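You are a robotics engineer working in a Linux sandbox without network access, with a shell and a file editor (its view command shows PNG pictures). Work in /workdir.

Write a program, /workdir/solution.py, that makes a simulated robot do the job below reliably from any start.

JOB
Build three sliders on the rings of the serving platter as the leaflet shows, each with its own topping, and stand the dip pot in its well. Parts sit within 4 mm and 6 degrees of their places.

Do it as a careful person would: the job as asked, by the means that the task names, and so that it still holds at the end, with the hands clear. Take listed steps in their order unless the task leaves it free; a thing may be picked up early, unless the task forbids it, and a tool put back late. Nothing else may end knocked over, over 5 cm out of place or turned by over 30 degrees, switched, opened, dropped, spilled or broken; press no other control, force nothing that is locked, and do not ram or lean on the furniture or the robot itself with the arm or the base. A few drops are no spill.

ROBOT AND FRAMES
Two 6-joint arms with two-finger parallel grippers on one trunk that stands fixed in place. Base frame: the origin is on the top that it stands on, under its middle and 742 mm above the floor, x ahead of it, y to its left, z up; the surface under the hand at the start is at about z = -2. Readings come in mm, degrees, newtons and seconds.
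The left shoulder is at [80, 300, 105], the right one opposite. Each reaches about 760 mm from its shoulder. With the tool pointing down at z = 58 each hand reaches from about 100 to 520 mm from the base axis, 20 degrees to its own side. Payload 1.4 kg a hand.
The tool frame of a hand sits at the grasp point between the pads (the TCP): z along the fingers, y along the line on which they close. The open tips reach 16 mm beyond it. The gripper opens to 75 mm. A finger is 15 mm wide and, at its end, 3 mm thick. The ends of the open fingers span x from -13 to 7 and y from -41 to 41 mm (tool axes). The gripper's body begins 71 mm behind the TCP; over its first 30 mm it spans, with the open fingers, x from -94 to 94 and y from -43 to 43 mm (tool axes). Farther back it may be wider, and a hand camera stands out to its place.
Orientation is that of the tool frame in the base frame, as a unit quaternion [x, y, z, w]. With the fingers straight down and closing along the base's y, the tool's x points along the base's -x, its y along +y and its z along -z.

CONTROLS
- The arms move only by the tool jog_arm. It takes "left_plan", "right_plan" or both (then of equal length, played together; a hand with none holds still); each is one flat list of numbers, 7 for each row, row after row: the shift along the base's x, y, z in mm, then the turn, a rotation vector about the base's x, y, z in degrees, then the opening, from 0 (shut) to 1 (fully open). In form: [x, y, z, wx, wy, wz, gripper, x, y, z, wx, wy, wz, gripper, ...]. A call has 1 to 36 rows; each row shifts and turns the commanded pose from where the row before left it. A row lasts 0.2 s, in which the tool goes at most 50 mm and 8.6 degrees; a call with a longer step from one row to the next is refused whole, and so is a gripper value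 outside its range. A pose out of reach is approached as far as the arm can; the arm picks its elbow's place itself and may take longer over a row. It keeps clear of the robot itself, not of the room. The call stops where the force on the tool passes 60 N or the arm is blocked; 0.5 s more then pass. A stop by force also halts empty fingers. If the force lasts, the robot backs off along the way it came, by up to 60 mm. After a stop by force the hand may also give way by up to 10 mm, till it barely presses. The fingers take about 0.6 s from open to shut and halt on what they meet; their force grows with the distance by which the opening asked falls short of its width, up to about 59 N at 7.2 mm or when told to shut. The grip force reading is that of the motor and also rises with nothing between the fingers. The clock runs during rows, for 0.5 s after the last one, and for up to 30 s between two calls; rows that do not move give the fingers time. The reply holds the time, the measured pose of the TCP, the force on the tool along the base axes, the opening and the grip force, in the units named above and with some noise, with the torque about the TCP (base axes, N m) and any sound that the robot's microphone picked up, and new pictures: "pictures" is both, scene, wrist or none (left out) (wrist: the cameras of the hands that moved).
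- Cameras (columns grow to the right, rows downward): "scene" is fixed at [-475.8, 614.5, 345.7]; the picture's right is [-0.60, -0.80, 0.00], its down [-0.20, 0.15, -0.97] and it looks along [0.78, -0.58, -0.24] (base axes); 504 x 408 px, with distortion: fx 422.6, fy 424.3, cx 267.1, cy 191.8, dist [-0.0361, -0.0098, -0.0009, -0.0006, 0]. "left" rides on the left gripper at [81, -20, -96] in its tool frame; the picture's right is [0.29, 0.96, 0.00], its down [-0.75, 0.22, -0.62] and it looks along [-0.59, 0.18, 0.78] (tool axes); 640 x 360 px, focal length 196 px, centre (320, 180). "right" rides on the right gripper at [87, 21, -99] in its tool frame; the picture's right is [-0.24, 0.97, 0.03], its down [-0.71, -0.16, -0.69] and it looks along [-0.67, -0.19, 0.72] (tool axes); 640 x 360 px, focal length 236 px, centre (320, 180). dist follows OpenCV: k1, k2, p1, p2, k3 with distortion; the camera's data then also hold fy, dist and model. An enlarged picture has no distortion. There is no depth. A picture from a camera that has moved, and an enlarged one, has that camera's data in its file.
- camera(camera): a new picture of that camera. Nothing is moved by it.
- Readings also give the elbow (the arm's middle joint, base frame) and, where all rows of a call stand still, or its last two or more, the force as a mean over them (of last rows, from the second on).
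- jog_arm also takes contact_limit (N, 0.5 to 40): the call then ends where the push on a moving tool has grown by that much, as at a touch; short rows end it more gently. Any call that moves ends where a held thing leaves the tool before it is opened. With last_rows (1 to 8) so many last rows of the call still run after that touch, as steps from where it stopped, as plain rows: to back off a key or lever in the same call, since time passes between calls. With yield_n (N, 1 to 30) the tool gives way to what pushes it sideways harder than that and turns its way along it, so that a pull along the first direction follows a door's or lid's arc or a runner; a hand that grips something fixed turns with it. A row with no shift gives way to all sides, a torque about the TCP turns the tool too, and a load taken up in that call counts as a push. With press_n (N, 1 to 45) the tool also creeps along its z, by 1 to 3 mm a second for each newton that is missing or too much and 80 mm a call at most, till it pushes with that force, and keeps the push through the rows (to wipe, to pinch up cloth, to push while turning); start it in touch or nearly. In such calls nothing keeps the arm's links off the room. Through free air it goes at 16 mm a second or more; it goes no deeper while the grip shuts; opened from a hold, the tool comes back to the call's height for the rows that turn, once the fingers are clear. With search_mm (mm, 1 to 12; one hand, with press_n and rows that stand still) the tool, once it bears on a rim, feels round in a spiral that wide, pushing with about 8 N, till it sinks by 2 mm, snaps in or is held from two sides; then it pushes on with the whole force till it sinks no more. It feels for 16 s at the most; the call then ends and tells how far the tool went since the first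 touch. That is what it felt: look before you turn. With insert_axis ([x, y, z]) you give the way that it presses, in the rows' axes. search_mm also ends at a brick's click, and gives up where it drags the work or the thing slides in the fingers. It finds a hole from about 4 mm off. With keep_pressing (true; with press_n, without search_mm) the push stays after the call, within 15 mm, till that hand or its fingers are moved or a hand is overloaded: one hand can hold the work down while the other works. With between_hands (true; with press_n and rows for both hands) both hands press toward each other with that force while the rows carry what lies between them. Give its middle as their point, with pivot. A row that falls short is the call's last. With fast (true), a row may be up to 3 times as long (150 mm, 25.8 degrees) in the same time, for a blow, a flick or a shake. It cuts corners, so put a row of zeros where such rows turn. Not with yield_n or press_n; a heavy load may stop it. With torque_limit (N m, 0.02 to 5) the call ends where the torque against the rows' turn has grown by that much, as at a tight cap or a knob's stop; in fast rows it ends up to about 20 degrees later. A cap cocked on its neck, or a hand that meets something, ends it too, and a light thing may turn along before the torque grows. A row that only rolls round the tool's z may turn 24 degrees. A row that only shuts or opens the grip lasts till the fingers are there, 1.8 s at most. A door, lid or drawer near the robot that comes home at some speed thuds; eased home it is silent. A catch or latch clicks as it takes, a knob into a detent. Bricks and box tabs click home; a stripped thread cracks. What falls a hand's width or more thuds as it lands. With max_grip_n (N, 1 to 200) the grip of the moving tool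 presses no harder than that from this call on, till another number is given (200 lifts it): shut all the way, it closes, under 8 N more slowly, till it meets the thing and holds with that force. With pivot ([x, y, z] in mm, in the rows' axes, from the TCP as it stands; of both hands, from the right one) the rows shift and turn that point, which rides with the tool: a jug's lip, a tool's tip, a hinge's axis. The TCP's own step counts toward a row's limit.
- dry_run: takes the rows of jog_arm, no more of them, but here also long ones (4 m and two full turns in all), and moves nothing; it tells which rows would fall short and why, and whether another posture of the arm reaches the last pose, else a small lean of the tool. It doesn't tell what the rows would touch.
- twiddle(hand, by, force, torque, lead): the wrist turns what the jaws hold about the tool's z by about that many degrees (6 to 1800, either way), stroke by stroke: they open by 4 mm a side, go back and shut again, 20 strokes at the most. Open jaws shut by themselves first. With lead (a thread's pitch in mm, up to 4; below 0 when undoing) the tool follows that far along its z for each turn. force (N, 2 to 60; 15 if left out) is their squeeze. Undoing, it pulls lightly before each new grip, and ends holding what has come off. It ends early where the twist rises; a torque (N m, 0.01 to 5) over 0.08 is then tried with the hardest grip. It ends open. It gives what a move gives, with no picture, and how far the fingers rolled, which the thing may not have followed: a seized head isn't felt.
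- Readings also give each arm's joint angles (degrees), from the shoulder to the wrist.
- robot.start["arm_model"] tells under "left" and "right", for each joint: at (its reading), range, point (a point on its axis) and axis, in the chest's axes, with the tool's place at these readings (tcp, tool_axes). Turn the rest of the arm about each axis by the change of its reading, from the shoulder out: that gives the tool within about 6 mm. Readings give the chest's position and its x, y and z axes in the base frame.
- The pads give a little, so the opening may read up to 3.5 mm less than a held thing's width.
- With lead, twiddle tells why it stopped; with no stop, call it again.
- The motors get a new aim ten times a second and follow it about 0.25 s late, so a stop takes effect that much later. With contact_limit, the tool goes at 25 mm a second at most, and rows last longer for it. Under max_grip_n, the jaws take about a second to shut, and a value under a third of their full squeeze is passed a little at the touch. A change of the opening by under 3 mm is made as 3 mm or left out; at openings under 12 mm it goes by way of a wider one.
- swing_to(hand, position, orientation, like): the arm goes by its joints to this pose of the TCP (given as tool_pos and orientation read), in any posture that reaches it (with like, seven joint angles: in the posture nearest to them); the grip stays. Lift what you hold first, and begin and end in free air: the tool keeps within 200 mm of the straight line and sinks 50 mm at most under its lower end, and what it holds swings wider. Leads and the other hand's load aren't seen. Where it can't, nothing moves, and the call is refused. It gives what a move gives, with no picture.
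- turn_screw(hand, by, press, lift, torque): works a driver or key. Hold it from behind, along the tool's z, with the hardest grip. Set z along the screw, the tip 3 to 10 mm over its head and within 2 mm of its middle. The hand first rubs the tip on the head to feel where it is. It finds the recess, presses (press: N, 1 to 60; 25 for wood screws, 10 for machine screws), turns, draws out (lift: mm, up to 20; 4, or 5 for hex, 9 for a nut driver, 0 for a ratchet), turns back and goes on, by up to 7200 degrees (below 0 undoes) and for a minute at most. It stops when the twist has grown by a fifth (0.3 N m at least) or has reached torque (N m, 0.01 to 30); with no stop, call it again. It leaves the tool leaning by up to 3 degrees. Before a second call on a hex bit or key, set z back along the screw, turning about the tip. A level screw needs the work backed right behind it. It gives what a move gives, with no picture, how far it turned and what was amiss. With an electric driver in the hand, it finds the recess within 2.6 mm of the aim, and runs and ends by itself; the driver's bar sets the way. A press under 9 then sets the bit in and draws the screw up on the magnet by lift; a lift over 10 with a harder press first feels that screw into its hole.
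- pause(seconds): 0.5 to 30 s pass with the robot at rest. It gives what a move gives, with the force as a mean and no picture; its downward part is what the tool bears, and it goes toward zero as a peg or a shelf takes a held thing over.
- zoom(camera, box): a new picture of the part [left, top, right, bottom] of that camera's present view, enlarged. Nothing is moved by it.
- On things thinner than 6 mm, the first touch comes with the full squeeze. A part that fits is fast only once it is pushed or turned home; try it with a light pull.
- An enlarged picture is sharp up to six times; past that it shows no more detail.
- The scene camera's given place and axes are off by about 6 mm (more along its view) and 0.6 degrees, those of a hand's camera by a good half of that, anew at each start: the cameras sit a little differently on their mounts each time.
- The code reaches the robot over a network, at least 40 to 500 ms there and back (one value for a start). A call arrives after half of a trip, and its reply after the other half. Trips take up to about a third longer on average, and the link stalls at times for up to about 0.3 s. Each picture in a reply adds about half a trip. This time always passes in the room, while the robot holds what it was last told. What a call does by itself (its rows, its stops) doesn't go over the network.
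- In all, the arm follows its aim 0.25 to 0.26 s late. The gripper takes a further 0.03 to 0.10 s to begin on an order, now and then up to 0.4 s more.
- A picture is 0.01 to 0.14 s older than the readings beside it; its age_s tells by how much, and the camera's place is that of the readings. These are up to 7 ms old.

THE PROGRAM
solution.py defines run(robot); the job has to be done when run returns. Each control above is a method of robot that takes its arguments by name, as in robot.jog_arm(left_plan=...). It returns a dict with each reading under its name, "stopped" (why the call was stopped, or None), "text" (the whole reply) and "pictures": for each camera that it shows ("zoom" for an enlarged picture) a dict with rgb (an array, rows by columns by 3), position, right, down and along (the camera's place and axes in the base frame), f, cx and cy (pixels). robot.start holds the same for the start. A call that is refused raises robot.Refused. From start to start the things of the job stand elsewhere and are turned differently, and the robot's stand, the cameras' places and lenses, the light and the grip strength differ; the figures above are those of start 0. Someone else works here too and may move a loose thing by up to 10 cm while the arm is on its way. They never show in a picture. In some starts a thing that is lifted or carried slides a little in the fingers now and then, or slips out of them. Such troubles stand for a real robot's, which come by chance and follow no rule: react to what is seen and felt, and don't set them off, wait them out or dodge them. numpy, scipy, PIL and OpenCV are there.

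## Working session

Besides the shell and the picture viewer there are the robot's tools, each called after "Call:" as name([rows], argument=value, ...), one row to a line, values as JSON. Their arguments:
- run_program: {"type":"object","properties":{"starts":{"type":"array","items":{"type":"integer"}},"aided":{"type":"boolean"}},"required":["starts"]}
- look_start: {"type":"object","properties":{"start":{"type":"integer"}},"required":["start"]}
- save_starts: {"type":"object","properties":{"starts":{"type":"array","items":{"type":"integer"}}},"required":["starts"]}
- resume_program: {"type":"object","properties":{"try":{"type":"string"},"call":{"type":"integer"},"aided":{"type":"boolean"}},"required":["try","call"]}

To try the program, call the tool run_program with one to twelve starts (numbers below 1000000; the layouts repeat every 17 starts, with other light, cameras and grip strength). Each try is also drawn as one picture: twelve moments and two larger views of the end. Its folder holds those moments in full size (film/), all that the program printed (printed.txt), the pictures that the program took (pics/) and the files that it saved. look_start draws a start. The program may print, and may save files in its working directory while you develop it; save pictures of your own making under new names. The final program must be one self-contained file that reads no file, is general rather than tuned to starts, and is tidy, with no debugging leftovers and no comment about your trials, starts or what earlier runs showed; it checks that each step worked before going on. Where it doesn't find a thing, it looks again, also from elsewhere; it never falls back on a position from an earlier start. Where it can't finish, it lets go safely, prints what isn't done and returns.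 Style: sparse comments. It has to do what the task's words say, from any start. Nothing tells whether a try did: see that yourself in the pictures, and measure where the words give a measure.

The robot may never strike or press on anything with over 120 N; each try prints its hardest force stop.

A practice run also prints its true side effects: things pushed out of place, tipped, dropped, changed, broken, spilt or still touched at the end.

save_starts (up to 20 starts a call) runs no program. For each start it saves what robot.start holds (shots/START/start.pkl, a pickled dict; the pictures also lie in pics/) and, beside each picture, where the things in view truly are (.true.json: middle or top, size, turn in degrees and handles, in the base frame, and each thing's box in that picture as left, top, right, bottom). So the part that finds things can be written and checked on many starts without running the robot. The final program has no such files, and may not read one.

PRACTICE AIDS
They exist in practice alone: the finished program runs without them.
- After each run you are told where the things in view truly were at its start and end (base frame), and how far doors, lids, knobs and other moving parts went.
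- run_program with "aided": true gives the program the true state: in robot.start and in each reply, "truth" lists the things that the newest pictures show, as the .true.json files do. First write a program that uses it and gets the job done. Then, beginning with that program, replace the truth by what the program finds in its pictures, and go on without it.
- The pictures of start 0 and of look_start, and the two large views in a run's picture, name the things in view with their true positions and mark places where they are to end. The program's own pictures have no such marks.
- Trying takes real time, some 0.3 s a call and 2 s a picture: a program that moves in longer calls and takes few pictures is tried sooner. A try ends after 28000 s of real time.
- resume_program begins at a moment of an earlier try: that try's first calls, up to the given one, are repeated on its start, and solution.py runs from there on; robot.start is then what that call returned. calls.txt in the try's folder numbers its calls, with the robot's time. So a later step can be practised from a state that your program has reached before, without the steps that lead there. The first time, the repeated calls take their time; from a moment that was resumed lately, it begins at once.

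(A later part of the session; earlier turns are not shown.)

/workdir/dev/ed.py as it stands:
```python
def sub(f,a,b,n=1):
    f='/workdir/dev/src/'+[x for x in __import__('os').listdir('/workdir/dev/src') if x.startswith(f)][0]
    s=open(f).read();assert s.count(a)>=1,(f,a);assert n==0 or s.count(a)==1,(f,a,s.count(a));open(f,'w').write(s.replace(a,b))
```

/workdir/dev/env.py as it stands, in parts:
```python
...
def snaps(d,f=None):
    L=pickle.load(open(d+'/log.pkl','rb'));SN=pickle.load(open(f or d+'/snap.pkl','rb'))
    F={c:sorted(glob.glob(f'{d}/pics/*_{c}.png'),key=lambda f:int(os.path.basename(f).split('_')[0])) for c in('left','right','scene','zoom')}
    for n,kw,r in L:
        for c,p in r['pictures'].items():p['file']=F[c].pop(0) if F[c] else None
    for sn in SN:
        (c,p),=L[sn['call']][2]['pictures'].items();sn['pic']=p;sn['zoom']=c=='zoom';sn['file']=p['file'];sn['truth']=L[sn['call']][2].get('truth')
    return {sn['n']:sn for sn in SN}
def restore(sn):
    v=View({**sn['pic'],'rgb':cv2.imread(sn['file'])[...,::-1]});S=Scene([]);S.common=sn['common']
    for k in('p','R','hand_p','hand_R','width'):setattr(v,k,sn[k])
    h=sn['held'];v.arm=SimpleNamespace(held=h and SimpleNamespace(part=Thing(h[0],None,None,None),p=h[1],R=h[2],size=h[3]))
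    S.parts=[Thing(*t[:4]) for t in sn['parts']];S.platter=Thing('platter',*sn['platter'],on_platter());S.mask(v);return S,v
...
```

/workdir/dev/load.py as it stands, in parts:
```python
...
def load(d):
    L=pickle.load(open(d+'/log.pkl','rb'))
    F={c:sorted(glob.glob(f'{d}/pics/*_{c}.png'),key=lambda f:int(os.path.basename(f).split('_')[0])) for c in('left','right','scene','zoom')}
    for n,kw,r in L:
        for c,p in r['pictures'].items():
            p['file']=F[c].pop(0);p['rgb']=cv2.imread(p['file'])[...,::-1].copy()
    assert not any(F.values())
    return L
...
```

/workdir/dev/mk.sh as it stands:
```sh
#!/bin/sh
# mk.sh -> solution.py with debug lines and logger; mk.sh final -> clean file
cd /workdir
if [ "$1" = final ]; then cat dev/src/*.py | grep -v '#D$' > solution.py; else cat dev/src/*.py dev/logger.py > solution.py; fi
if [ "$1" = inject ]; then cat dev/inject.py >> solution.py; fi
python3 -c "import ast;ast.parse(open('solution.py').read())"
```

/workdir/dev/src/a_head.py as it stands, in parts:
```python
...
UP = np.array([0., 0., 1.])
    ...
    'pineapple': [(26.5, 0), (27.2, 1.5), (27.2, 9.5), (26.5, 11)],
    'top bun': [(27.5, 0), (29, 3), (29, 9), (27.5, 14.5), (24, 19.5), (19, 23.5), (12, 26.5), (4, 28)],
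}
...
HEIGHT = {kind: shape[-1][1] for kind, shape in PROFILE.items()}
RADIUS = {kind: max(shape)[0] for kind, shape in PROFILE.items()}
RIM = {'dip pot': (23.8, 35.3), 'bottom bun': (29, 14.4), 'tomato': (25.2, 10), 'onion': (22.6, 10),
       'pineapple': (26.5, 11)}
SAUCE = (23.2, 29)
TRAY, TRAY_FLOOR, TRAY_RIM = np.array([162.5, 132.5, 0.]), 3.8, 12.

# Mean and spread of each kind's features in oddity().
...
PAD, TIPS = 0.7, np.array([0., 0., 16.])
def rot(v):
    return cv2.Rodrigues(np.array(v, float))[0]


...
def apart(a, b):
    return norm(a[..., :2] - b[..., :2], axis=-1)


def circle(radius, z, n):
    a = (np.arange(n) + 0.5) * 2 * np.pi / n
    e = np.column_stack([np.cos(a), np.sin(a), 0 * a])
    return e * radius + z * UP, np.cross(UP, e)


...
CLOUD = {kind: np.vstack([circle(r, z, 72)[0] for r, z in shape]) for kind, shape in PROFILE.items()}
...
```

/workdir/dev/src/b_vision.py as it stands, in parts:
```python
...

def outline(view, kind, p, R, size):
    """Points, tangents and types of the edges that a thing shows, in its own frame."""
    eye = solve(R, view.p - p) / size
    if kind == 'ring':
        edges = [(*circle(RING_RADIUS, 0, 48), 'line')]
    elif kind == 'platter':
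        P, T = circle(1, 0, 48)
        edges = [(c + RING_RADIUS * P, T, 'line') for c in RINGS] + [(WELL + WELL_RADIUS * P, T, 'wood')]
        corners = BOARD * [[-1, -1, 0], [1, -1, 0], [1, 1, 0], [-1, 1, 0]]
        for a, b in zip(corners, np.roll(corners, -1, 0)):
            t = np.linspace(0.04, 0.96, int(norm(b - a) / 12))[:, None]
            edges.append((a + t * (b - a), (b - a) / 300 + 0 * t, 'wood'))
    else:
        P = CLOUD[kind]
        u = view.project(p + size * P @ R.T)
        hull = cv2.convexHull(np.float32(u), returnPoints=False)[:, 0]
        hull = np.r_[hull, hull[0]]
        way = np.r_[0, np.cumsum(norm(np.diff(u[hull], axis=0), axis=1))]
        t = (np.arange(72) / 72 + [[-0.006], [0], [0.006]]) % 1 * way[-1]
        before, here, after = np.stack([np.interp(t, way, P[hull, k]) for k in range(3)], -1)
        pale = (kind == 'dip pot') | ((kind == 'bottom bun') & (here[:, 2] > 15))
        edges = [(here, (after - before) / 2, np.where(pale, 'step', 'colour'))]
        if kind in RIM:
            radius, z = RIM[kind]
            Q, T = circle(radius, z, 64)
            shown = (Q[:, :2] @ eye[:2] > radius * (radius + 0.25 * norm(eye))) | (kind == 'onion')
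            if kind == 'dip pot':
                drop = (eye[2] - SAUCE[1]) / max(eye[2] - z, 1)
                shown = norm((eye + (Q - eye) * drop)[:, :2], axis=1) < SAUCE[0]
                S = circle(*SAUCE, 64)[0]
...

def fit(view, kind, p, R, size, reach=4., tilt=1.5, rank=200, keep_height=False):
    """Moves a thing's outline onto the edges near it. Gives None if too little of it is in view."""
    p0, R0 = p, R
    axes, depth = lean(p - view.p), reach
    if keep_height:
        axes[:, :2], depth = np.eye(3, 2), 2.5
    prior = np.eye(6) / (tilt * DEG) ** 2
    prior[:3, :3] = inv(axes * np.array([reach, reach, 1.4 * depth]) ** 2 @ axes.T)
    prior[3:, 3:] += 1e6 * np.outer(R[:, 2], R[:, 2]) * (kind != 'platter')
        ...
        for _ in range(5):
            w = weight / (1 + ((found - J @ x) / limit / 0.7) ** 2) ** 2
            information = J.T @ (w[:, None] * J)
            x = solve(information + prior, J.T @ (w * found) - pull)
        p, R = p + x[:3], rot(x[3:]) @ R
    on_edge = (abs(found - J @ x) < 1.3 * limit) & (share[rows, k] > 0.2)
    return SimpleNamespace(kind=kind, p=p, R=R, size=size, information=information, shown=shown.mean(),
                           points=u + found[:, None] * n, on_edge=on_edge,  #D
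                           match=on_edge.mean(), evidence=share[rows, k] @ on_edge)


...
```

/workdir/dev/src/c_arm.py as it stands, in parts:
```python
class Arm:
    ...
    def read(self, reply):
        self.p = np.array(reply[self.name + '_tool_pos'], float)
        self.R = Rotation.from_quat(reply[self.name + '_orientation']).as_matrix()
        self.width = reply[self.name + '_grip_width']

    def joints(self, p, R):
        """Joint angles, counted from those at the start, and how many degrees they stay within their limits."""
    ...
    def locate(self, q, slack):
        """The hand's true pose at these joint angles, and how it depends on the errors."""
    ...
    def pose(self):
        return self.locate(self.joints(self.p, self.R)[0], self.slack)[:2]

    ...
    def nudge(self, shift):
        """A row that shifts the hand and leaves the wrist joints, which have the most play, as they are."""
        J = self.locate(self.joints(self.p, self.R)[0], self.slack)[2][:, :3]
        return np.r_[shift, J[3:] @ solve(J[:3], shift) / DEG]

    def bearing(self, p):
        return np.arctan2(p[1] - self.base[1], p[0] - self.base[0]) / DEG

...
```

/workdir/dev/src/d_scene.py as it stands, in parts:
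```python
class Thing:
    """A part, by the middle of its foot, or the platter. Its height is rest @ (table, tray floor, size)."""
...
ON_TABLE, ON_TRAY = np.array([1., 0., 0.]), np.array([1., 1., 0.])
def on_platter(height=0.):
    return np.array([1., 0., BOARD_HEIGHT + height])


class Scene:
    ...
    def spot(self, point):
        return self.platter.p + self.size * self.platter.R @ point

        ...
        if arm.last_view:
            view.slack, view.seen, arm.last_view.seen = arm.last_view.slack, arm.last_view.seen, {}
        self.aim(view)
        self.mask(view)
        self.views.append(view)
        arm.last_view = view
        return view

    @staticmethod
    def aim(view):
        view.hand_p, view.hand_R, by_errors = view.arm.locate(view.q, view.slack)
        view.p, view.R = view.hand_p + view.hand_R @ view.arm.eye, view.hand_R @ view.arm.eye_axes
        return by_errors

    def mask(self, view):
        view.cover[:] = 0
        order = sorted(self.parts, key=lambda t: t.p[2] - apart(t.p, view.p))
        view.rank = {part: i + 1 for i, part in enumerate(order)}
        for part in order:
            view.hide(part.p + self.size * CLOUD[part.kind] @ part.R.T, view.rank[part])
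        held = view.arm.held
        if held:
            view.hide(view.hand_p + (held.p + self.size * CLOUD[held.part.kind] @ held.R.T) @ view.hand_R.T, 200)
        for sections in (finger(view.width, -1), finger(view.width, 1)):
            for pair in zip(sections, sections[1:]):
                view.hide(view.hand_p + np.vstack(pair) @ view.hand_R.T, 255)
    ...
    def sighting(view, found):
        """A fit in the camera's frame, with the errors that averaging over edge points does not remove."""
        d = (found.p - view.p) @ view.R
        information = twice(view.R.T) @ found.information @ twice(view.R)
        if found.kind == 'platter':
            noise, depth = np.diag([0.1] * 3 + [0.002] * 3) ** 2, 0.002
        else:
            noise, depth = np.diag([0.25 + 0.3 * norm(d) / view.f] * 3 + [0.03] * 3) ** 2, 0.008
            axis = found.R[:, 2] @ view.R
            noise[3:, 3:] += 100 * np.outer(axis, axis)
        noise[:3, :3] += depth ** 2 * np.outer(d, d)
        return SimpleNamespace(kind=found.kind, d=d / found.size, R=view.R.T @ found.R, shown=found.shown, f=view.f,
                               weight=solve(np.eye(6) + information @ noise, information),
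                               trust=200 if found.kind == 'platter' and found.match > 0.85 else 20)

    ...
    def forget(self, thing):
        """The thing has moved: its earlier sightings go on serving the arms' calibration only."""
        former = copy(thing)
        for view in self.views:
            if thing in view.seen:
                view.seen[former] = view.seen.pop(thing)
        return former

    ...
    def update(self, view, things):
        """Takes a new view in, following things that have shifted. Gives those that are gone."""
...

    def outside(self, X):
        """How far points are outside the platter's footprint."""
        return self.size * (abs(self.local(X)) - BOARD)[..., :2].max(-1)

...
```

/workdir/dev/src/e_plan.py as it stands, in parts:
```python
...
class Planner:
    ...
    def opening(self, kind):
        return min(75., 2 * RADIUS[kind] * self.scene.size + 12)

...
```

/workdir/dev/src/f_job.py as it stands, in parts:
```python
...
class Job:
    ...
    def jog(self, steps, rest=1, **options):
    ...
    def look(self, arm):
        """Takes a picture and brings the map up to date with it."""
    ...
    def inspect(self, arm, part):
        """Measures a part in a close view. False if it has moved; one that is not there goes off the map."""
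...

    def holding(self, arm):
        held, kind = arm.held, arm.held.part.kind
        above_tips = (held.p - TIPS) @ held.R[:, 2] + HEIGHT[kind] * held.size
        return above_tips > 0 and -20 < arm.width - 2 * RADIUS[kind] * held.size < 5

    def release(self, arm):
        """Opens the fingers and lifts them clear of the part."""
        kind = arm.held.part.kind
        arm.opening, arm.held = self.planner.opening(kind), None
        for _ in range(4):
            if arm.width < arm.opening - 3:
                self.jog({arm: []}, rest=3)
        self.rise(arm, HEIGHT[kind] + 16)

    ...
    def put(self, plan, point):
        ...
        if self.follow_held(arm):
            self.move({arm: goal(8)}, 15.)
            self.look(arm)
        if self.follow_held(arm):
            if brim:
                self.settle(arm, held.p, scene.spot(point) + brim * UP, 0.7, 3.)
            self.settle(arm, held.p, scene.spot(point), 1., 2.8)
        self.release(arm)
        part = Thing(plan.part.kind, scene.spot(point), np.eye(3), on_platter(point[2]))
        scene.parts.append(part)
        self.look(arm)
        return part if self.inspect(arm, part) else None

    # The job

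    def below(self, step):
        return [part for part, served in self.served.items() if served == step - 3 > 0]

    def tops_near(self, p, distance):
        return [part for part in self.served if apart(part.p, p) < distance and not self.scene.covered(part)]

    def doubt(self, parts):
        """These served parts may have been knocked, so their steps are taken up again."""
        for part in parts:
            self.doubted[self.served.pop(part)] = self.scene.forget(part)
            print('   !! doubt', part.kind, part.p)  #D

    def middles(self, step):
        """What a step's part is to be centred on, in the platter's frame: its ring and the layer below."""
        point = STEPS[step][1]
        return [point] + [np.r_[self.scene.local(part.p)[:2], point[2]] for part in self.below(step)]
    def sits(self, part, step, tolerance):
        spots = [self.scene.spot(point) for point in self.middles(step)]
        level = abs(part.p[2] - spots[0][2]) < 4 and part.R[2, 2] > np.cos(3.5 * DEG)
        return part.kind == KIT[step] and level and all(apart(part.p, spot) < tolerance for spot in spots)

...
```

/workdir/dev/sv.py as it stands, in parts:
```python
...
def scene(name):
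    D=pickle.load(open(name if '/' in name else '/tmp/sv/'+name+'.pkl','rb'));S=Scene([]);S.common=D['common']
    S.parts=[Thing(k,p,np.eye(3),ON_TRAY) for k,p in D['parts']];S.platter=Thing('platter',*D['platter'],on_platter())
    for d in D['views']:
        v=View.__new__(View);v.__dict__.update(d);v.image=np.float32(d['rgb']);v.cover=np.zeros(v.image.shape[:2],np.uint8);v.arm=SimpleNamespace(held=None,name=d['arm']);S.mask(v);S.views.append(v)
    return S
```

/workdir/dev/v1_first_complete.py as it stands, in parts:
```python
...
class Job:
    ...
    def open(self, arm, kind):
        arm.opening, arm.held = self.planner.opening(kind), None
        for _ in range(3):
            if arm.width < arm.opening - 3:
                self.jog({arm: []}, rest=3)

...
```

View /workdir/dev/m1.png

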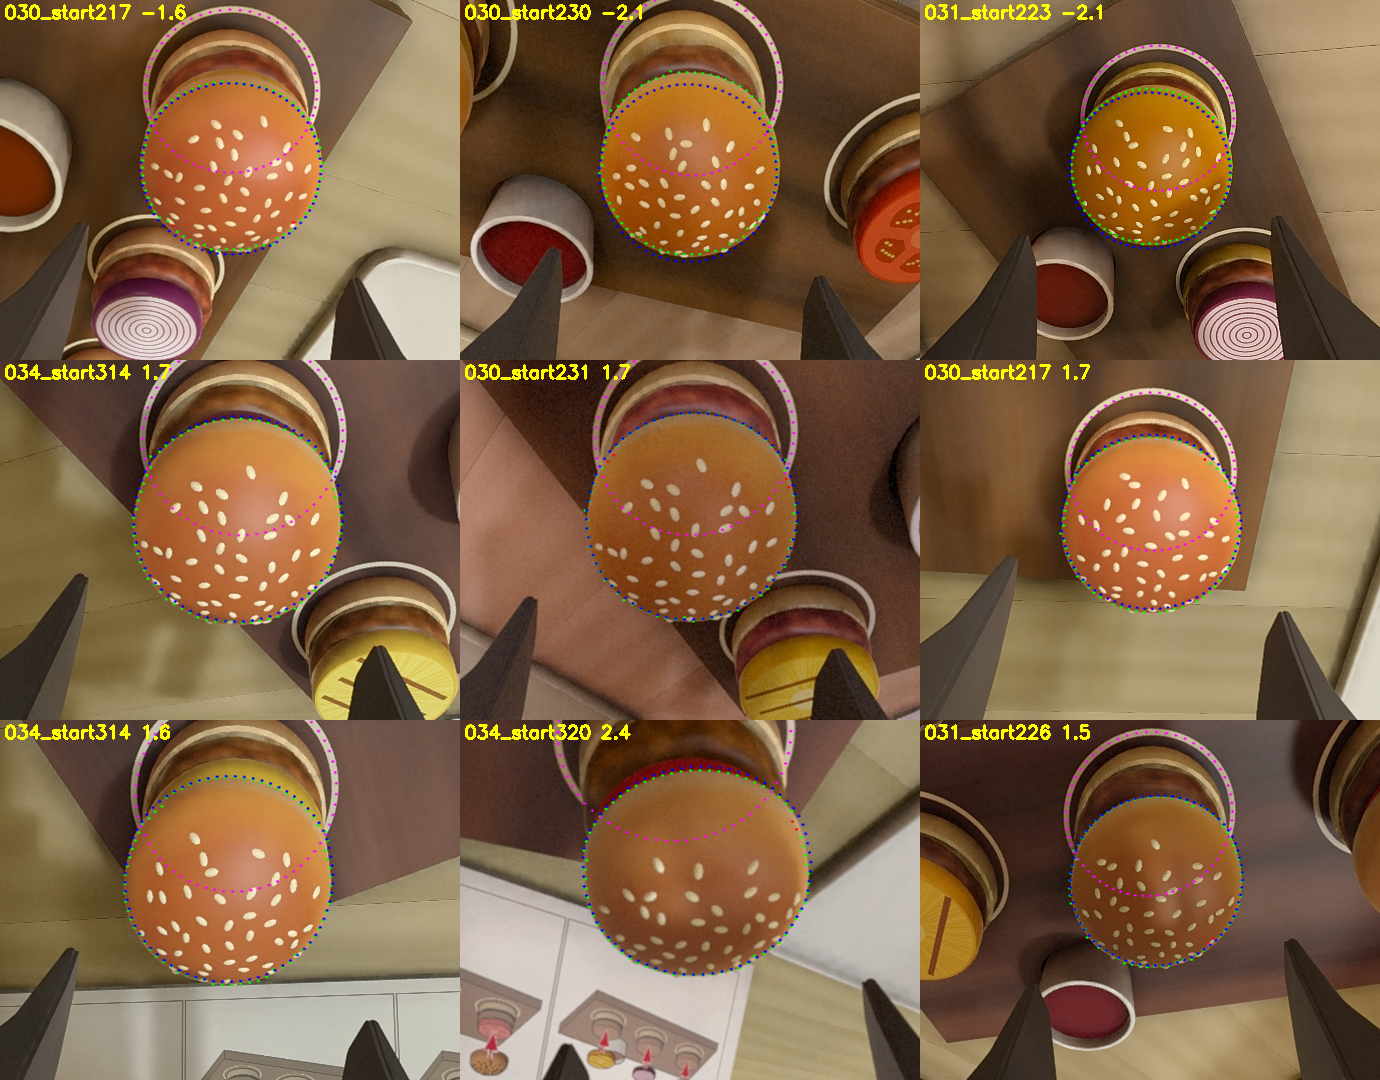

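```bash
cd /workdir; export OMP_NUM_THREADS=1 OPENBLAS_NUM_THREADS=1; cat >> dev/pl5.py <<'E'
pickle.dump(dict(W),open('/tmp/W.pkl','wb'))
E
python3 dev/pl5.py runs/03[014]* runs/027* runs/026* runs/025* >/dev/null; cat > dev/t58.py <<'E'
from env import *
import env
W=pickle.load(open('/tmp/W.pkl','rb'));cache={};C={}
for kind in('top bun','tomato','patty'):
    C[kind]=[]
    for tan,e,d,n in W[kind]:
        if d not in cache:cache[d]=snaps('runs/'+d)
        sn=cache[d][n]
        if not sn['file']:continue
        S,v=restore(sn);t=S.parts[-1];y=v.hand_R[:2,1]/norm(v.hand_R[:2,1]);x=np.array([-y[1],y[0],0])
        C[kind].append((d,n,S,v,t,t.p-e*x,x,sn['pre'][2][-1][1]))
src=open('/workdir/dev/src/b_vision.py').read()
def test(kind,profile=None,rim=None,pale=None):
    old=dict(CLOUD),dict(RIM)
    if profile:CLOUD[kind]=np.vstack([circle(r,z,72)[0] for r,z in profile])
    if rim:RIM[kind]=rim
    exec(src.replace("(here[:, 2] > 15))","(here[:, 2] > 15))|"+pale) if pale else src,vars(env))
    R=[]
    for d,n,S,v,t,true,x,p0 in C[kind]:
      for k in(-.4,.4):
        f=env.fit(v,kind,p0+k*x,t.R,S.size,8.,.3,v.rank[t],True);h=.4*HEIGHT[kind] if kind=='top bun' else HEIGHT[kind]/2
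        mid=f.p+h*UP;now=v.p+(mid-v.p)*(t.p[2]+h-v.p[2])/(mid[2]-v.p[2]);R.append(((now-true)@x,f.p[2]-t.p[2],f.match,f.evidence))
    R=np.array(R);print(kind,profile,rim,pale,len(R),'mean',R.mean(0),'sd',R.std(0)[:2],'pct',np.percentile(R[:,0],[0,3,50,97,100]),flush=True)
    CLOUD.update(old[0]);RIM.update(old[1])
exec(sys.argv[1])
E
python3 dev/t58.py "
test('top bun');test('top bun',pale='(here[:,2]<2)');test('top bun',pale='(here[:,2]<5)')
test('top bun',[(27.5, 0), (29, 3), (29, 8.5), (27.3, 14), (23.7, 19), (18.7, 23), (12, 26), (4, 27.7)])
test('top bun',[(28.3, 0), (29, 2), (29, 9), (27.5, 14.5), (24, 19.5), (19, 23.5), (12, 26.5), (4, 28)])
test('top bun',[(28.2, 0), (29, 2.5), (29, 8.5), (27.3, 14), (23.7, 19), (18.7, 23), (12, 26), (4, 27.7)],pale='(here[:,2]<2)')
test('tomato');test('tomato',[(24.8, 0), (25.8, 2), (25.8, 7.5), (24.8, 9.5)],(25.2,9.5));test('tomato',[(25.4, 0), (25.8, 2), (25.8, 8), (24.8, 10)],(25.6,9.5));test('tomato',None,(25.8,9))
test('patty')
"
```

```text
top bun None None None 252 mean [ 0.58 -0.54  0.97 50.54] sd [0.75 1.16] pct [-2.62 -0.82  0.69  1.7   2.98]
top bun None None (here[:,2]<2) 252 mean [ 0.59 -0.54  0.97 50.66] sd [0.75 1.17] pct [-2.62 -0.82  0.72  1.7   2.95]
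top bun None None (here[:,2]<5) 252 mean [ 0.7  -0.27  0.98 54.35] sd [0.67 0.94] pct [-2.76 -0.51  0.73  1.72  2.96]
top bun [(27.5, 0), (29, 3), (29, 8.5), (27.3, 14), (23.7, 19), (18.7, 23), (12, 26), (4, 27.7)] None None 252 mean [ 0.16  0.51  0.95 49.67] sd [0.8  1.26] pct [-3.95 -1.32  0.26  1.26  2.44]
top bun [(28.3, 0), (29, 2), (29, 9), (27.5, 14.5), (24, 19.5), (19, 23.5), (12, 26.5), (4, 28)] None None 252 mean [ 0.34 -1.01  0.97 50.93] sd [0.68 1.1 ] pct [-2.84 -0.87  0.41  1.38  2.45]
top bun [(28.2, 0), (29, 2.5), (29, 8.5), (27.3, 14), (23.7, 19), (18.7, 23), (12, 26), (4, 27.7)] None (here[:,2]<2) 252 mean [-0.01  0.21  0.97 51.51] sd [0.71 1.06] pct [-4.01 -1.16  0.04  1.09  2.01]
tomato None None None 90 mean [ 0.01  0.14  0.93 70.3 ] sd [0.71 0.85] pct [-1.11 -0.82 -0.16  1.36  2.94]
tomato [(24.8, 0), (25.8, 2), (25.8, 7.5), (24.8, 9.5)] (25.2, 9.5) None 90 mean [-0.23  0.95  0.91 69.29] sd [0.7  0.91] pct [-1.3  -1.06 -0.38  1.13  2.61]
tomato [(25.4, 0), (25.8, 2), (25.8, 8), (24.8, 10)] (25.6, 9.5) None 90 mean [-0.19 -0.28  0.89 68.05] sd [0.7  0.81] pct [-1.23 -1.14 -0.24  1.27  2.59]
tomato None (25.8, 9) None 90 mean [ 0.04  0.17  0.86 66.34] sd [0.72 0.86] pct [-1.1  -0.81 -0.14  1.37  2.97]
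patty None None None 234 mean [ 0.13 -0.23  0.99 53.62] sd [0.52 0.82] pct [-1.55 -0.81  0.11  1.06  1.35]
```

```bash
cd /workdir; export OMP_NUM_THREADS=1 OPENBLAS_NUM_THREADS=1; python3 dev/t58.py "
for kind in C:
  print(kind,np.mean([(t.p-true)@x for d,n,S,v,t,true,x,p0 in C[kind]]),np.mean([S.common[3+2*KINDS.index(kind):][:2] for d,n,S,*_ in C[kind]],0)*[100,1])
for d,n,S,v,t,true,x,p0 in C['tomato'][:26]:
  f=env.fit(v,'tomato',p0,t.R,S.size,8.,.3,v.rank[t],True);print(d,n,round((t.p-true)@x,1),round((f.p-t.p)@x,1),round((f.p-t.p)[2],1),round((p0-t.p)@x,1),S.common[9:11]*[100,1],f.R[:2,2]/DEG)
test('top bun',[(28.2, 0), (29, 2.5), (29, 8.5), (27.3, 14), (23.7, 19), (18.7, 23), (12, 26), (4, 27.7)],pale='(here[:,2]<5)')
test('top bun',[(28.2, 0), (29, 2.5), (29, 8.5), (27.4, 14), (23.8, 19.2), (18.8, 23.2), (12, 26.2), (4, 28)],pale='(here[:,2]<7)')
test('top bun',[(28.2, 0), (29, 2.5), (29, 8.5), (27.4, 14), (23.8, 19.2), (18.8, 23.2), (12, 26.2), (4, 28)],pale='(here[:,2]<37)')
"
```

```text
top bun 0.5065901722746176 [ 0.21 -0.44]
tomato 0.6387262843110407 [-0.19 -0.31]
patty -0.028486094236765083 [ 0.5  -0.48]
030_start207 130 0.1 -0.1 0.1 -3.1 [ 0.44 -0.54] [-0.08 -0.01]
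030_start207 142 0.6 -0.1 0.4 -0.5 [ 0.51 -0.55] [-0.14  0.2 ]
030_start216 118 0.1 0.1 1.0 -1.4 [ 0.13 -0.1 ] [-0.1  -0.17]
030_start217 136 0.1 -0.2 -0.2 -0.0 [ 0.41 -0.53] [-0.14  0.05]
030_start218 118 1.3 -0.3 0.7 0.3 [-0.35 -0.06] [-0.15 -0.04]
030_start218 130 0.2 0.0 0.6 1.4 [ 0.23 -0.11] [-0.21  0.23]
030_start218 142 -0.3 0.2 0.4 1.8 [ 0.38 -0.13] [-0.2   0.19]
030_start218 154 0.1 0.3 0.3 0.9 [ 0.44 -0.14] [-0.2   0.16]
030_start219 109 0.7 -0.4 1.0 -0.5 [ 0.06 -0.39] [-0.06  0.07]
030_start220 144 0.4 -0.2 0.4 0.2 [-0.2  -0.31] [-0.12 -0.03]
030_start230 163 1.5 -0.7 0.7 -3.6 [-0.13 -0.36] [-0.25  0.02]
030_start230 175 1.5 -0.3 0.7 -0.2 [ 0.49 -0.48] [-0.29  0.13]
030_start231 118 0.6 -0.5 0.3 0.7 [-0.62 -0.31] [-0.09 -0.13]
031_start221 106 -0.3 -0.3 -0.2 0.5 [-0.58 -0.08] [-0.04 -0.13]
031_start222 106 1.2 -1.2 1.0 -1.8 [-1.01 -0.1 ] [-0.16  0.18]
031_start223 118 0.9 0.2 0.8 -1.1 [ 0.67 -0.39] [-0.09  0.09]
031_start224 130 1.1 -0.2 0.9 -1.9 [ 0.23 -0.4 ] [-0.16  0.08]
031_start225 130 1.7 -0.8 1.3 -1.4 [-0.05 -0.42] [-0.18  0.27]
031_start226 107 1.5 -0.0 1.0 0.1 [-0.34 -0.11] [ 0.04 -0.13]
031_start247 106 0.9 -0.4 1.2 -0.4 [ 0.24 -0.34] [-0.36  0.09]
034_start314 144 0.8 -0.7 0.3 -2.3 [-0.01 -0.59] [-0.11  0.12]
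034_start314 156 0.1 -0.6 0.1 -0.0 [ 0.14 -0.61] [-0.18  0.14]
034_start320 106 1.1 -0.2 1.0 -1.6 [-0.   -0.31] [-0.12 -0.16]
034_start321 106 0.6 -0.4 0.4 -1.2 [ 0.02 -0.44] [-0.15  0.01]
027_start204 106 0.2 -0.5 -0.2 -0.5 [-0.74 -0.03] [-0.06 -0.21]
027_start205 119 1.2 -1.1 1.3 -1.5 [-0.51 -0.33] [-0.19  0.18]
top bun [(28.2, 0), (29, 2.5), (29, 8.5), (27.3, 14), (23.7, 19), (18.7, 23), (12, 26), (4, 27.7)] None (here[:,2]<5) 252 mean [ 0.08  0.48  0.98 54.31] sd [0.63 0.95] pct [-3.15 -0.88  0.1   1.19  2.02]
top bun [(28.2, 0), (29, 2.5), (29, 8.5), (27.4, 14), (23.8, 19.2), (18.8, 23.2), (12, 26.2), (4, 28)] None (here[:,2]<7) 252 mean [ 0.21  0.21  0.98 54.49] sd [0.64 0.95] pct [-3.09 -0.82  0.23  1.32  2.22]
top bun [(28.2, 0), (29, 2.5), (29, 8.5), (27.4, 14), (23.8, 19.2), (18.8, 23.2), (12, 26.2), (4, 28)] None (here[:,2]<37) 252 mean [-0.05  1.08  0.99 60.56] sd [0.64 0.98] pct [-3.1  -1.14 -0.06  1.09  2.13]
```

```bash
cd /workdir; cp -r dev/src dev/src_bak7; python3 - <<'E'
import sys;sys.path.insert(0,'/workdir/dev')
from ed import sub
sub('a',"[(27.5, 0), (29, 3), (29, 9), (27.5, 14.5), (24, 19.5), (19, 23.5), (12, 26.5), (4, 28)]","[(28.2, 0), (29, 2.5), (29, 8.5), (27.4, 14), (23.8, 19.2), (18.8, 23.2), (12, 26.2), (4, 28)]")
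sub('a',"SAUCE = (23.2, 29)\n","SAUCE = (23.2, 29)\nSTACK_BASE = {'step': (28, 2.5), 'line': (28.6, 15.3)}\n")
sub('b',"def outline(view, kind, p, R, size):","def outline(view, kind, p, R, size, resting):")
sub('b',"""    elif kind == 'platter':
        P, T = circle(1, 0, 48)""","""    elif kind == 'stack':
        near = circle(1, 0, 96)[0] @ eye > 0.3 * norm(eye[:2])
        edges = [(*np.array(circle(*arc, 96))[:, near], name) for name, arc in STACK_BASE.items()]
    elif kind == 'platter':
        P, T = circle(1, 0, 48)""")
sub('b',"""        pale = (kind == 'dip pot') | ((kind == 'bottom bun') & (here[:, 2] > 15))
        edges = [(here, (after - before) / 2, np.where(pale, 'step', 'colour'))]""","""        pale = {'dip pot': True, 'bottom bun': here[:, 2] > 15, 'top bun': resting & (here[:, 2] < 7)}.get(kind, False)
        edges = [(here, (after - before) / 2, np.where(pale, 'step', 'colour'))]""")
s=open('/workdir/dev/src/b_vision.py').read().replace('keep_height','resting').replace("outline(view, kind, p, R, size)\n","outline(view, kind, p, R, size, resting)\n").replace("match=on_edge.mean(), evidence=share[rows, k] @ on_edge)","match=on_edge.mean(), evidence=share[rows, k] @ on_edge, resting=resting)")
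open('/workdir/dev/src/b_vision.py','w').write(s)
sub('d',"[0.03] * 3) ** 2, 0.008\n","[0.03] * 3) ** 2\n            depth = 0.02 if found.resting else 0.008\n")
sub('d',"noise, depth = np.diag([0.25 +","noise = np.diag([0.25 +")
sub('c',"""        J = self.locate(self.joints(self.p, self.R)[0], self.slack)[2][:, :3]
""","""        J = self.locate(self.joints(self.p, self.R)[0], self.slack)[2][:, :3]
        # The stretched arm sinks as it draws in.
        reach = apart(self.p, self.base)
        shift = shift + max(reach - apart(self.p + shift, self.base), 0) * max(reach - 260, 0) / 300 * UP
""")
sub('d',"""    def outside(self, X):""","""    def drift(self, view, bun):
        \"\"\"How far a stack has slid, from the near side of its bottom bun. None if that is not seen.\"\"\"
        found = fit(view, 'stack', bun.p, bun.R, self.size, 4., 0.3, resting=True)
        if found and found.match > 0.55 and abs(found.p[2] - bun.p[2]) < 7:
            ray = found.p + HEIGHT[bun.kind] / 2 * UP - view.p
            return found.p - bun.p - ray * (found.p - bun.p)[2] / ray[2]

    def outside(self, X):""")
sub('f',"""    def holding(self, arm):
        held, kind = arm.held, arm.held.part.kind
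        above_tips = (held.p - TIPS) @ held.R[:, 2] + HEIGHT[kind] * held.size
        return above_tips > 0 and -20 < arm.width - 2 * RADIUS[kind] * held.size < 5
""","""    @staticmethod
    def hold(arm):
        \"\"\"How far the tips are below the held part's top, and how far they have closed past its width.\"\"\"
        held, kind = arm.held, arm.held.part.kind
        return (held.p - TIPS) @ held.R[:, 2] + HEIGHT[kind] * held.size, 2 * RADIUS[kind] * held.size - arm.width

    def holding(self, arm):
        depth, pinch = self.hold(arm)
        return depth > 0 and -5 < pinch < 20
""")
sub('f',"""        kind = arm.held.part.kind
        arm.opening, arm.held = self.planner.opening(kind), None
""","""        kind, (depth, pinch) = arm.held.part.kind, self.hold(arm)
        if pinch > depth + 4:
            # The tips may rest on top of the part and would drag it as they open.
            print('   !! lift first', depth, pinch)  #D
            self.jog({arm: [arm.nudge(5 * UP)]})
        arm.opening, arm.held = self.planner.opening(kind), None
""")
sub('f',"""        part = Thing(plan.part.kind, scene.spot(point), np.eye(3), on_platter(point[2]))
        scene.parts.append(part)
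        self.look(arm)
        return part if self.inspect(arm, part) else None
""","""        part = Thing(plan.part.kind, scene.spot(point), np.eye(3), on_platter(point[2]))
        stack = [layer for layer in self.served if apart(layer.p, part.p) < 25]
        scene.parts.append(part)
        self.look(arm)
        seen = self.inspect(arm, part)
        if stack:
            self.check_stack(arm.last_view, stack, apart(part.p, scene.spot(point)) if seen else np.inf)
        return part if seen else None

    def check_stack(self, view, stack, miss):
        \"\"\"A part that touches down while the hand still moves drags the layers under it along.\"\"\"
        drift = self.scene.drift(view, stack[0])
        print('   drift', drift, round(miss, 1))  #D
        if drift is not None and norm(drift) > 1.8:
            for layer in stack:
                self.scene.forget(layer)
                layer.p = layer.p + drift
            if not all(self.sits(layer, self.served[layer], 2.8) for layer in stack):
                return self.doubt(stack)
        if miss > 4.5:
            self.doubt(stack[-1:])
""")
E
sh dev/mk.sh; grep -h placed runs/03[014]*/out.txt | python3 -c "
import sys,re,numpy as np
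v=[np.hypot(*map(float,re.findall(r'-?\d+\.\d*',l)[:2])) if 'None' not in l else 99 for l in sys.stdin];print(len(v),np.round(sorted(x for x in v if x>3),1))"; cat dev/inject.py
```

```text
276 [  3.    3.1   3.1   3.2   3.2   3.2   3.2   3.3   3.5   3.8   3.9   3.9
   4.    4.1  80.1  80.6  84.   96.7  99.   99.   99.  183.3 233.1 234.2]


# ---- development: provoked faults ----
_rng = np.random.default_rng()
_put, _jog, _S = Job.put, Job.jog, dict(drop=False, drops=0)
def _put2(self, plan, point):
    _S['drop'] = point[2] > 10 and plan.stop is None and plan.part.rest is ON_TRAY and _S['drops'] < 4 and _rng.random() < 0.45
    return _put(self, plan, point)
def _jog2(self, steps, rest=1, **options):
    (arm, rows), = list(steps.items())[:1]
    if _S['drop'] and arm.held and rows and norm(np.sum(rows, 0)[:2]) > 80:
        _S['drop'] = False; _S['drops'] += 1
        left = norm((np.sum(rows, 0) - np.cumsum(rows, 0))[:, :2], axis=1); k = abs(left - _rng.uniform(25, 65)).argmin()
        reply = _jog(self, {arm: rows[:k + 1]}, 1)
        arm.opening = 75.; _jog(self, {arm: []}, 3); arm.opening = 0.; _jog(self, {arm: []}, 16)
        print('   !! INJECT drop at', arm.pose()[0], (arm.pose()[0] - self.scene.platter.p) @ self.scene.platter.R, left[k])
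        return {**reply, 'stopped': 'the held thing left the tool'}
    return _jog(self, steps, rest, **options)
Job.put, Job.jog = _put2, _jog2
```

```bash
cd /workdir; cp dev/inject.py dev/inject_edge.py; cat > dev/inject.py <<'E'


# ---- development: provoked faults ----
_rng = np.random.default_rng()
_put, _settle, _move, _S = Job.put, Job.settle, Job.move, dict(mode=None, n=0)
def _put2(self, plan, point):
    _S['mode'] = _rng.choice(['drag', 'slip']) if point[2] > 10 and plan.stop is None and plan.part.rest is ON_TRAY and _S['n'] < 3 and _rng.random() < 0.4 else None
    return _put(self, plan, point)
def _settle2(self, arm, point, target, across, above):
    if _S['mode'] == 'drag' and arm.held:
        _S['mode'] = None; _S['n'] += 1
        d = rot(_rng.uniform(0, 6.3) * UP) @ [_rng.uniform(3, 7), 0, 0]
        _settle(self, arm, point, target - d, across, above)
        p, R = arm.pose(); gap = (p + R @ point - target)[2]
        self.jog({arm: [arm.nudge(-(gap + 0.8) * UP)]}); self.jog({arm: [arm.nudge(d)]})
        print('   !! INJECT drag', d)
    return _settle(self, arm, point, target, across, above)
def _move2(self, goals, stride=42., **options):
    arm = list(goals)[0]
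    if _S['mode'] == 'slip' and arm.held and stride == 15.:
        _S['mode'] = None; _S['n'] += 1
        w = 2 * RADIUS[arm.held.part.kind] * self.scene.size
        arm.opening = w + 8; self.jog({arm: []}, 3); arm.opening = w - _rng.choice([13, 17, 30]); self.jog({arm: []}, 10)
        print('   !! INJECT slip', arm.width - w)
    return _move(self, goals, stride, **options)
Job.put, Job.settle, Job.move = _put2, _settle2, _move2
E
sh dev/mk.sh inject
```

```text
(no output)
```

Call:
run_program(starts=[320,321,310,312,315], aided=true)

```text
start 320: the program ran to its end; ended at 913 s after 652 calls; force stops 0; side effects: none; picture: runs/035_start320/film.png
truly, at the start (base frame, mm): serving platter middle [344.0, 14.0, 3.0], turned -171.0 degrees; bottom bun middle [297.0, 397.0, 5.0], turned 73.0 degrees; fried patty middle [406.0, 374.0, 4.0], turned -97.0 degrees; tomato slice middle [283.0, -370.0, 2.0], turned 17.0 degrees; sesame top bun middle [388.0, -308.0, 12.0], turned 75.0 degrees; bottom bun middle [300.0, 312.0, 5.0], turned 49.0 degrees; fried patty middle [397.0, 295.0, 4.0], turned -47.0 degrees; onion slice middle [263.0, -457.0, 2.0], turned -46.0 degrees; sesame top bun middle [385.0, -391.0, 12.0], turned -54.0 degrees; bottom bun middle [286.0, 236.0, 5.0], turned -118.0 degrees; fried patty middle [387.0, 215.0, 4.0], turned 3.0 degrees; pineapple slice middle [279.0, -298.0, 3.0], turned 4.0 degrees; sesame top bun middle [379.0, -469.0, 12.0], turned 109.0 degrees; dip pot middle [471.0, 210.0, 16.0], turned 148.0 degrees; white tray middle [382.0, 297.0, -1.0], turned -97.0 degrees; cream tray middle [356.0, -386.0, -1.0], turned -96.0 degrees
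truly, at the end (base frame, mm): serving platter middle [344.0, 14.0, 3.0], turned -171.0 degrees; bottom bun middle [338.0, 46.0, 20.0], turned -41.0 degrees; fried patty middle [440.0, 63.0, 36.0], turned -99.0 degrees; tomato slice middle [439.0, 65.0, 49.0], turned 93.0 degrees; sesame top bun middle [338.0, 47.0, 68.0], turned -173.0 degrees; bottom bun middle [440.0, 63.0, 20.0], turned 76.0 degrees; fried patty middle [238.0, 30.0, 36.0], turned -107.0 degrees; onion slice middle [338.0, 46.0, 49.0], turned 57.0 degrees; sesame top bun middle [238.0, 30.0, 69.0], turned 55.0 degrees; bottom bun middle [238.0, 31.0, 20.0], turned -159.0 degrees; fried patty middle [338.0, 47.0, 36.0], turned 27.0 degrees; pineapple slice middle [238.0, 30.0, 49.0], turned 108.0 degrees; sesame top bun middle [440.0, 64.0, 68.0], turned -148.0 degrees; dip pot middle [300.0, -41.0, 25.0], turned 106.0 degrees; cream tray middle [356.0, -386.0, -1.0], turned -96.0 degrees; white tray middle [382.0, 297.0, -1.0], turned -97.0 degrees
The platter is complete.

start 321: the program ran to its end; ended at 787 s after 550 calls; force stops 0; side effects: none; picture: runs/035_start321/film.png
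truly, at the start (base frame, mm): serving platter middle [285.0, 145.0, 4.0], turned -168.0 degrees; bottom bun middle [240.0, 404.0, 7.0], turned 93.0 degrees; fried patty middle [323.0, 500.0, 6.0], turned -83.0 degrees; tomato slice middle [224.0, 471.0, 4.0], turned -102.0 degrees; sesame top bun middle [418.0, -119.0, 13.0], turned -75.0 degrees; bottom bun middle [304.0, -212.0, 7.0], turned 43.0 degrees; fried patty middle [333.0, 417.0, 6.0], turned -33.0 degrees; onion slice middle [318.0, -304.0, 4.0], turned -33.0 degrees; sesame top bun middle [420.0, -215.0, 13.0], turned -168.0 degrees; bottom bun middle [253.0, 324.0, 7.0], turned 45.0 degrees; fried patty middle [344.0, 334.0, 6.0], turned 17.0 degrees; pineapple slice middle [297.0, -138.0, 4.0], turned 17.0 degrees; sesame top bun middle [422.0, -302.0, 13.0], turned 153.0 degrees; dip pot middle [450.0, 372.0, 17.0], turned 162.0 degrees; cream tray middle [397.0, -210.0, 1.0], turned -83.0 degrees; white tray middle [318.0, 415.0, 1.0], turned -83.0 degrees
truly, at the end (base frame, mm): serving platter middle [285.0, 145.0, 4.0], turned -168.0 degrees; fried patty middle [375.0, 195.0, 36.0], turned -158.0 degrees; tomato slice middle [374.0, 196.0, 48.0], turned -165.0 degrees; sesame top bun middle [181.0, 157.0, 68.0], turned -20.0 degrees; sesame top bun middle [277.0, 176.0, 67.0], turned -105.0 degrees; bottom bun middle [375.0, 196.0, 21.0], turned 41.0 degrees; fried patty middle [181.0, 156.0, 36.0], turned -37.0 degrees; sesame top bun middle [374.0, 196.0, 67.0], turned -156.0 degrees; white tray middle [318.0, 415.0, 1.0], turned -83.0 degrees; napkin middle [292.0, 671.0, 20.0], its own corners [[324.0, 721.0, -5.0], [167.0, 674.0, 3.0], [331.0, 606.0, 31.0], [418.0, 641.0, -3.0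]], 21% lying open; cream tray middle [397.0, -210.0, 1.0], turned -83.0 degrees
The platter is complete.

start 310: the program ran to its end; ended at 573 s after 519 calls; force stops 0; side effects: none; picture: runs/035_start310/film.png
truly, at the start (base frame, mm): serving platter middle [303.0, 52.0, 8.0], turned 85.0 degrees; bottom bun middle [316.0, 468.0, 11.0], turned -94.0 degrees; fried patty middle [398.0, 478.0, 10.0], turned -90.0 degrees; tomato slice middle [283.0, 313.0, 8.0], turned -115.0 degrees; sesame top bun middle [386.0, -179.0, 17.0], turned -92.0 degrees; bottom bun middle [295.0, 385.0, 11.0], turned -111.0 degrees; fried patty middle [398.0, 398.0, 10.0], turned -40.0 degrees; onion slice middle [290.0, -327.0, 8.0], turned -42.0 degrees; sesame top bun middle [377.0, -252.0, 17.0], turned -86.0 degrees; bottom bun middle [285.0, -253.0, 11.0], turned 175.0 degrees; fried patty middle [398.0, 318.0, 10.0], turned 10.0 degrees; pineapple slice middle [295.0, -167.0, 8.0], turned 8.0 degrees; sesame top bun middle [364.0, -332.0, 17.0], turned 117.0 degrees; dip pot middle [480.0, 321.0, 21.0], turned 145.0 degrees; cream tray middle [378.0, -250.0, 5.0], turned -92.0 degrees; white tray middle [383.0, 398.0, 5.0], turned -90.0 degrees
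truly, at the end (base frame, mm): serving platter middle [303.0, 52.0, 8.0], turned 85.0 degrees; bottom bun middle [342.0, 145.0, 25.0], turned -155.0 degrees; fried patty middle [342.0, 145.0, 40.0], turned 163.0 degrees; tomato slice middle [326.0, -47.0, 51.0], turned 148.0 degrees; sesame top bun middle [343.0, 146.0, 71.0], turned -85.0 degrees; bottom bun middle [333.0, 49.0, 25.0], turned -172.0 degrees; fried patty middle [333.0, 48.0, 39.0], turned -87.0 degrees; onion slice middle [334.0, 48.0, 51.0], turned 15.0 degrees; sesame top bun middle [333.0, 49.0, 70.0], turned -24.0 degrees; bottom bun middle [327.0, -47.0, 25.0], turned -135.0 degrees; fried patty middle [326.0, -47.0, 40.0], turned -45.0 degrees; pineapple slice middle [342.0, 147.0, 52.0], turned 43.0 degrees; sesame top bun middle [326.0, -47.0, 70.0], turned -153.0 degrees; dip pot middle [263.0, 104.0, 29.0], turned 99.0 degrees; white tray middle [384.0, 398.0, 5.0], turned -90.0 degrees; cream tray middle [378.0, -250.0, 5.0], turned -92.0 degrees
The platter is complete.

start 312: the program ran to its end; ended at 696 s after 539 calls; force stops 0; side effects: none; picture: runs/035_start312/film.png
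truly, at the start (base frame, mm): serving platter middle [242.0, 42.0, 5.0], turned -8.0 degrees; bottom bun middle [249.0, 431.0, 8.0], turned 130.0 degrees; fried patty middle [361.0, 443.0, 7.0], turned -88.0 degrees; tomato slice middle [284.0, 350.0, 5.0], turned -59.0 degrees; sesame top bun middle [448.0, 296.0, 14.0], turned 179.0 degrees; bottom bun middle [307.0, -324.0, 8.0], turned 99.0 degrees; fried patty middle [365.0, 361.0, 7.0], turned -38.0 degrees; onion slice middle [307.0, -398.0, 5.0], turned -47.0 degrees; sesame top bun middle [410.0, -330.0, 14.0], turned -55.0 degrees; bottom bun middle [255.0, 278.0, 8.0], turned -147.0 degrees; fried patty middle [368.0, 278.0, 7.0], turned 12.0 degrees; pineapple slice middle [328.0, -235.0, 6.0], turned 3.0 degrees; sesame top bun middle [402.0, -419.0, 14.0], turned 159.0 degrees; dip pot middle [422.0, -256.0, 18.0], turned 32.0 degrees; cream tray middle [405.0, -328.0, 2.0], turned -97.0 degrees; white tray middle [350.0, 360.0, 2.0], turned -88.0 degrees
truly, at the end (base frame, mm): serving platter middle [242.0, 42.0, 5.0], turned -8.0 degrees; bottom bun middle [333.0, -3.0, 22.0], turned 50.0 degrees; fried patty middle [236.0, 11.0, 37.0], turned 159.0 degrees; tomato slice middle [140.0, 26.0, 49.0], turned -123.0 degrees; sesame top bun middle [236.0, 11.0, 68.0], turned 121.0 degrees; bottom bun middle [141.0, 25.0, 22.0], turned 169.0 degrees; fried patty middle [141.0, 25.0, 37.0], turned -116.0 degrees; onion slice middle [237.0, 11.0, 49.0], turned 23.0 degrees; sesame top bun middle [140.0, 24.0, 68.0], turned 4.0 degrees; bottom bun middle [236.0, 11.0, 22.0], turned 163.0 degrees; fried patty middle [334.0, -4.0, 37.0], turned -30.0 degrees; pineapple slice middle [333.0, -4.0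, 49.0], turned 6.0 degrees; sesame top bun middle [332.0, -4.0, 69.0], turned -85.0 degrees; dip pot middle [295.0, 80.0, 26.0], turned 83.0 degrees; white tray middle [350.0, 360.0, 2.0], turned -88.0 degrees; cream tray middle [405.0, -328.0, 2.0], turned -97.0 degrees
The platter is complete.

start 315: the program ran to its end; ended at 545 s after 517 calls; force stops 0; side effects: none; picture: runs/035_start315/film.png
truly, at the start (base frame, mm): serving platter middle [312.0, -80.0, 1.0], turned -157.0 degrees; bottom bun middle [297.0, -393.0, 4.0], turned 36.0 degrees; fried patty middle [358.0, 329.0, 3.0], turned -87.0 degrees; tomato slice middle [241.0, 327.0, 1.0], turned 137.0 degrees; sesame top bun middle [384.0, -320.0, 10.0], turned -126.0 degrees; bottom bun middle [252.0, 244.0, 4.0], turned -12.0 degrees; fried patty middle [363.0, 247.0, 3.0], turned -37.0 degrees; onion slice middle [295.0, -475.0, 1.0], turned -41.0 degrees; sesame top bun middle [458.0, 211.0, 10.0], turned 150.0 degrees; bottom bun middle [271.0, 170.0, 4.0], turned -32.0 degrees; fried patty middle [368.0, 165.0, 3.0], turned 13.0 degrees; pineapple slice middle [298.0, -311.0, 1.0], turned 9.0 degrees; sesame top bun middle [399.0, -462.0, 10.0], turned 16.0 degrees; dip pot middle [410.0, -392.0, 14.0], turned 3.0 degrees; white tray middle [348.0, 246.0, -2.0], turned -87.0 degrees; cream tray middle [385.0, -395.0, -2.0], turned -91.0 degrees
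truly, at the end (base frame, mm): serving platter middle [312.0, -80.0, 1.0], turned -157.0 degrees; bottom bun middle [389.0, -12.0, 18.0], turned 90.0 degrees; fried patty middle [389.0, -12.0, 33.0], turned -96.0 degrees; tomato slice middle [390.0, -13.0, 45.0], turned 34.0 degrees; sesame top bun middle [209.0, -89.0, 65.0], turned -66.0 degrees; bottom bun middle [297.0, -49.0, 18.0], turned -71.0 degrees; fried patty middle [210.0, -89.0, 33.0], turned -95.0 degrees; sesame top bun middle [300.0, -50.0, 64.0], turned 95.0 degrees; bottom bun middle [207.0, -90.0, 18.0], turned -69.0 degrees; fried patty middle [301.0, -50.0, 33.0], turned 1.0 degrees; pineapple slice middle [211.0, -88.0, 45.0], turned 67.0 degrees; sesame top bun middle [389.0, -11.0, 64.0], turned 63.0 degrees; dip pot middle [285.0, -139.0, 22.0], turned 93.0 degrees; napkin middle [331.0, 508.0, 17.0], its own corners [[365.0, 556.0, -7.0], [207.0, 517.0, 0.0], [367.0, 440.0, 28.0], [455.0, 471.0, -6.0]], 21% lying open; cream tray middle [385.0, -395.0, -2.0], turned -91.0 degrees; white tray middle [348.0, 246.0, -2.0], turned -87.0 degrees
The platter is complete.
```

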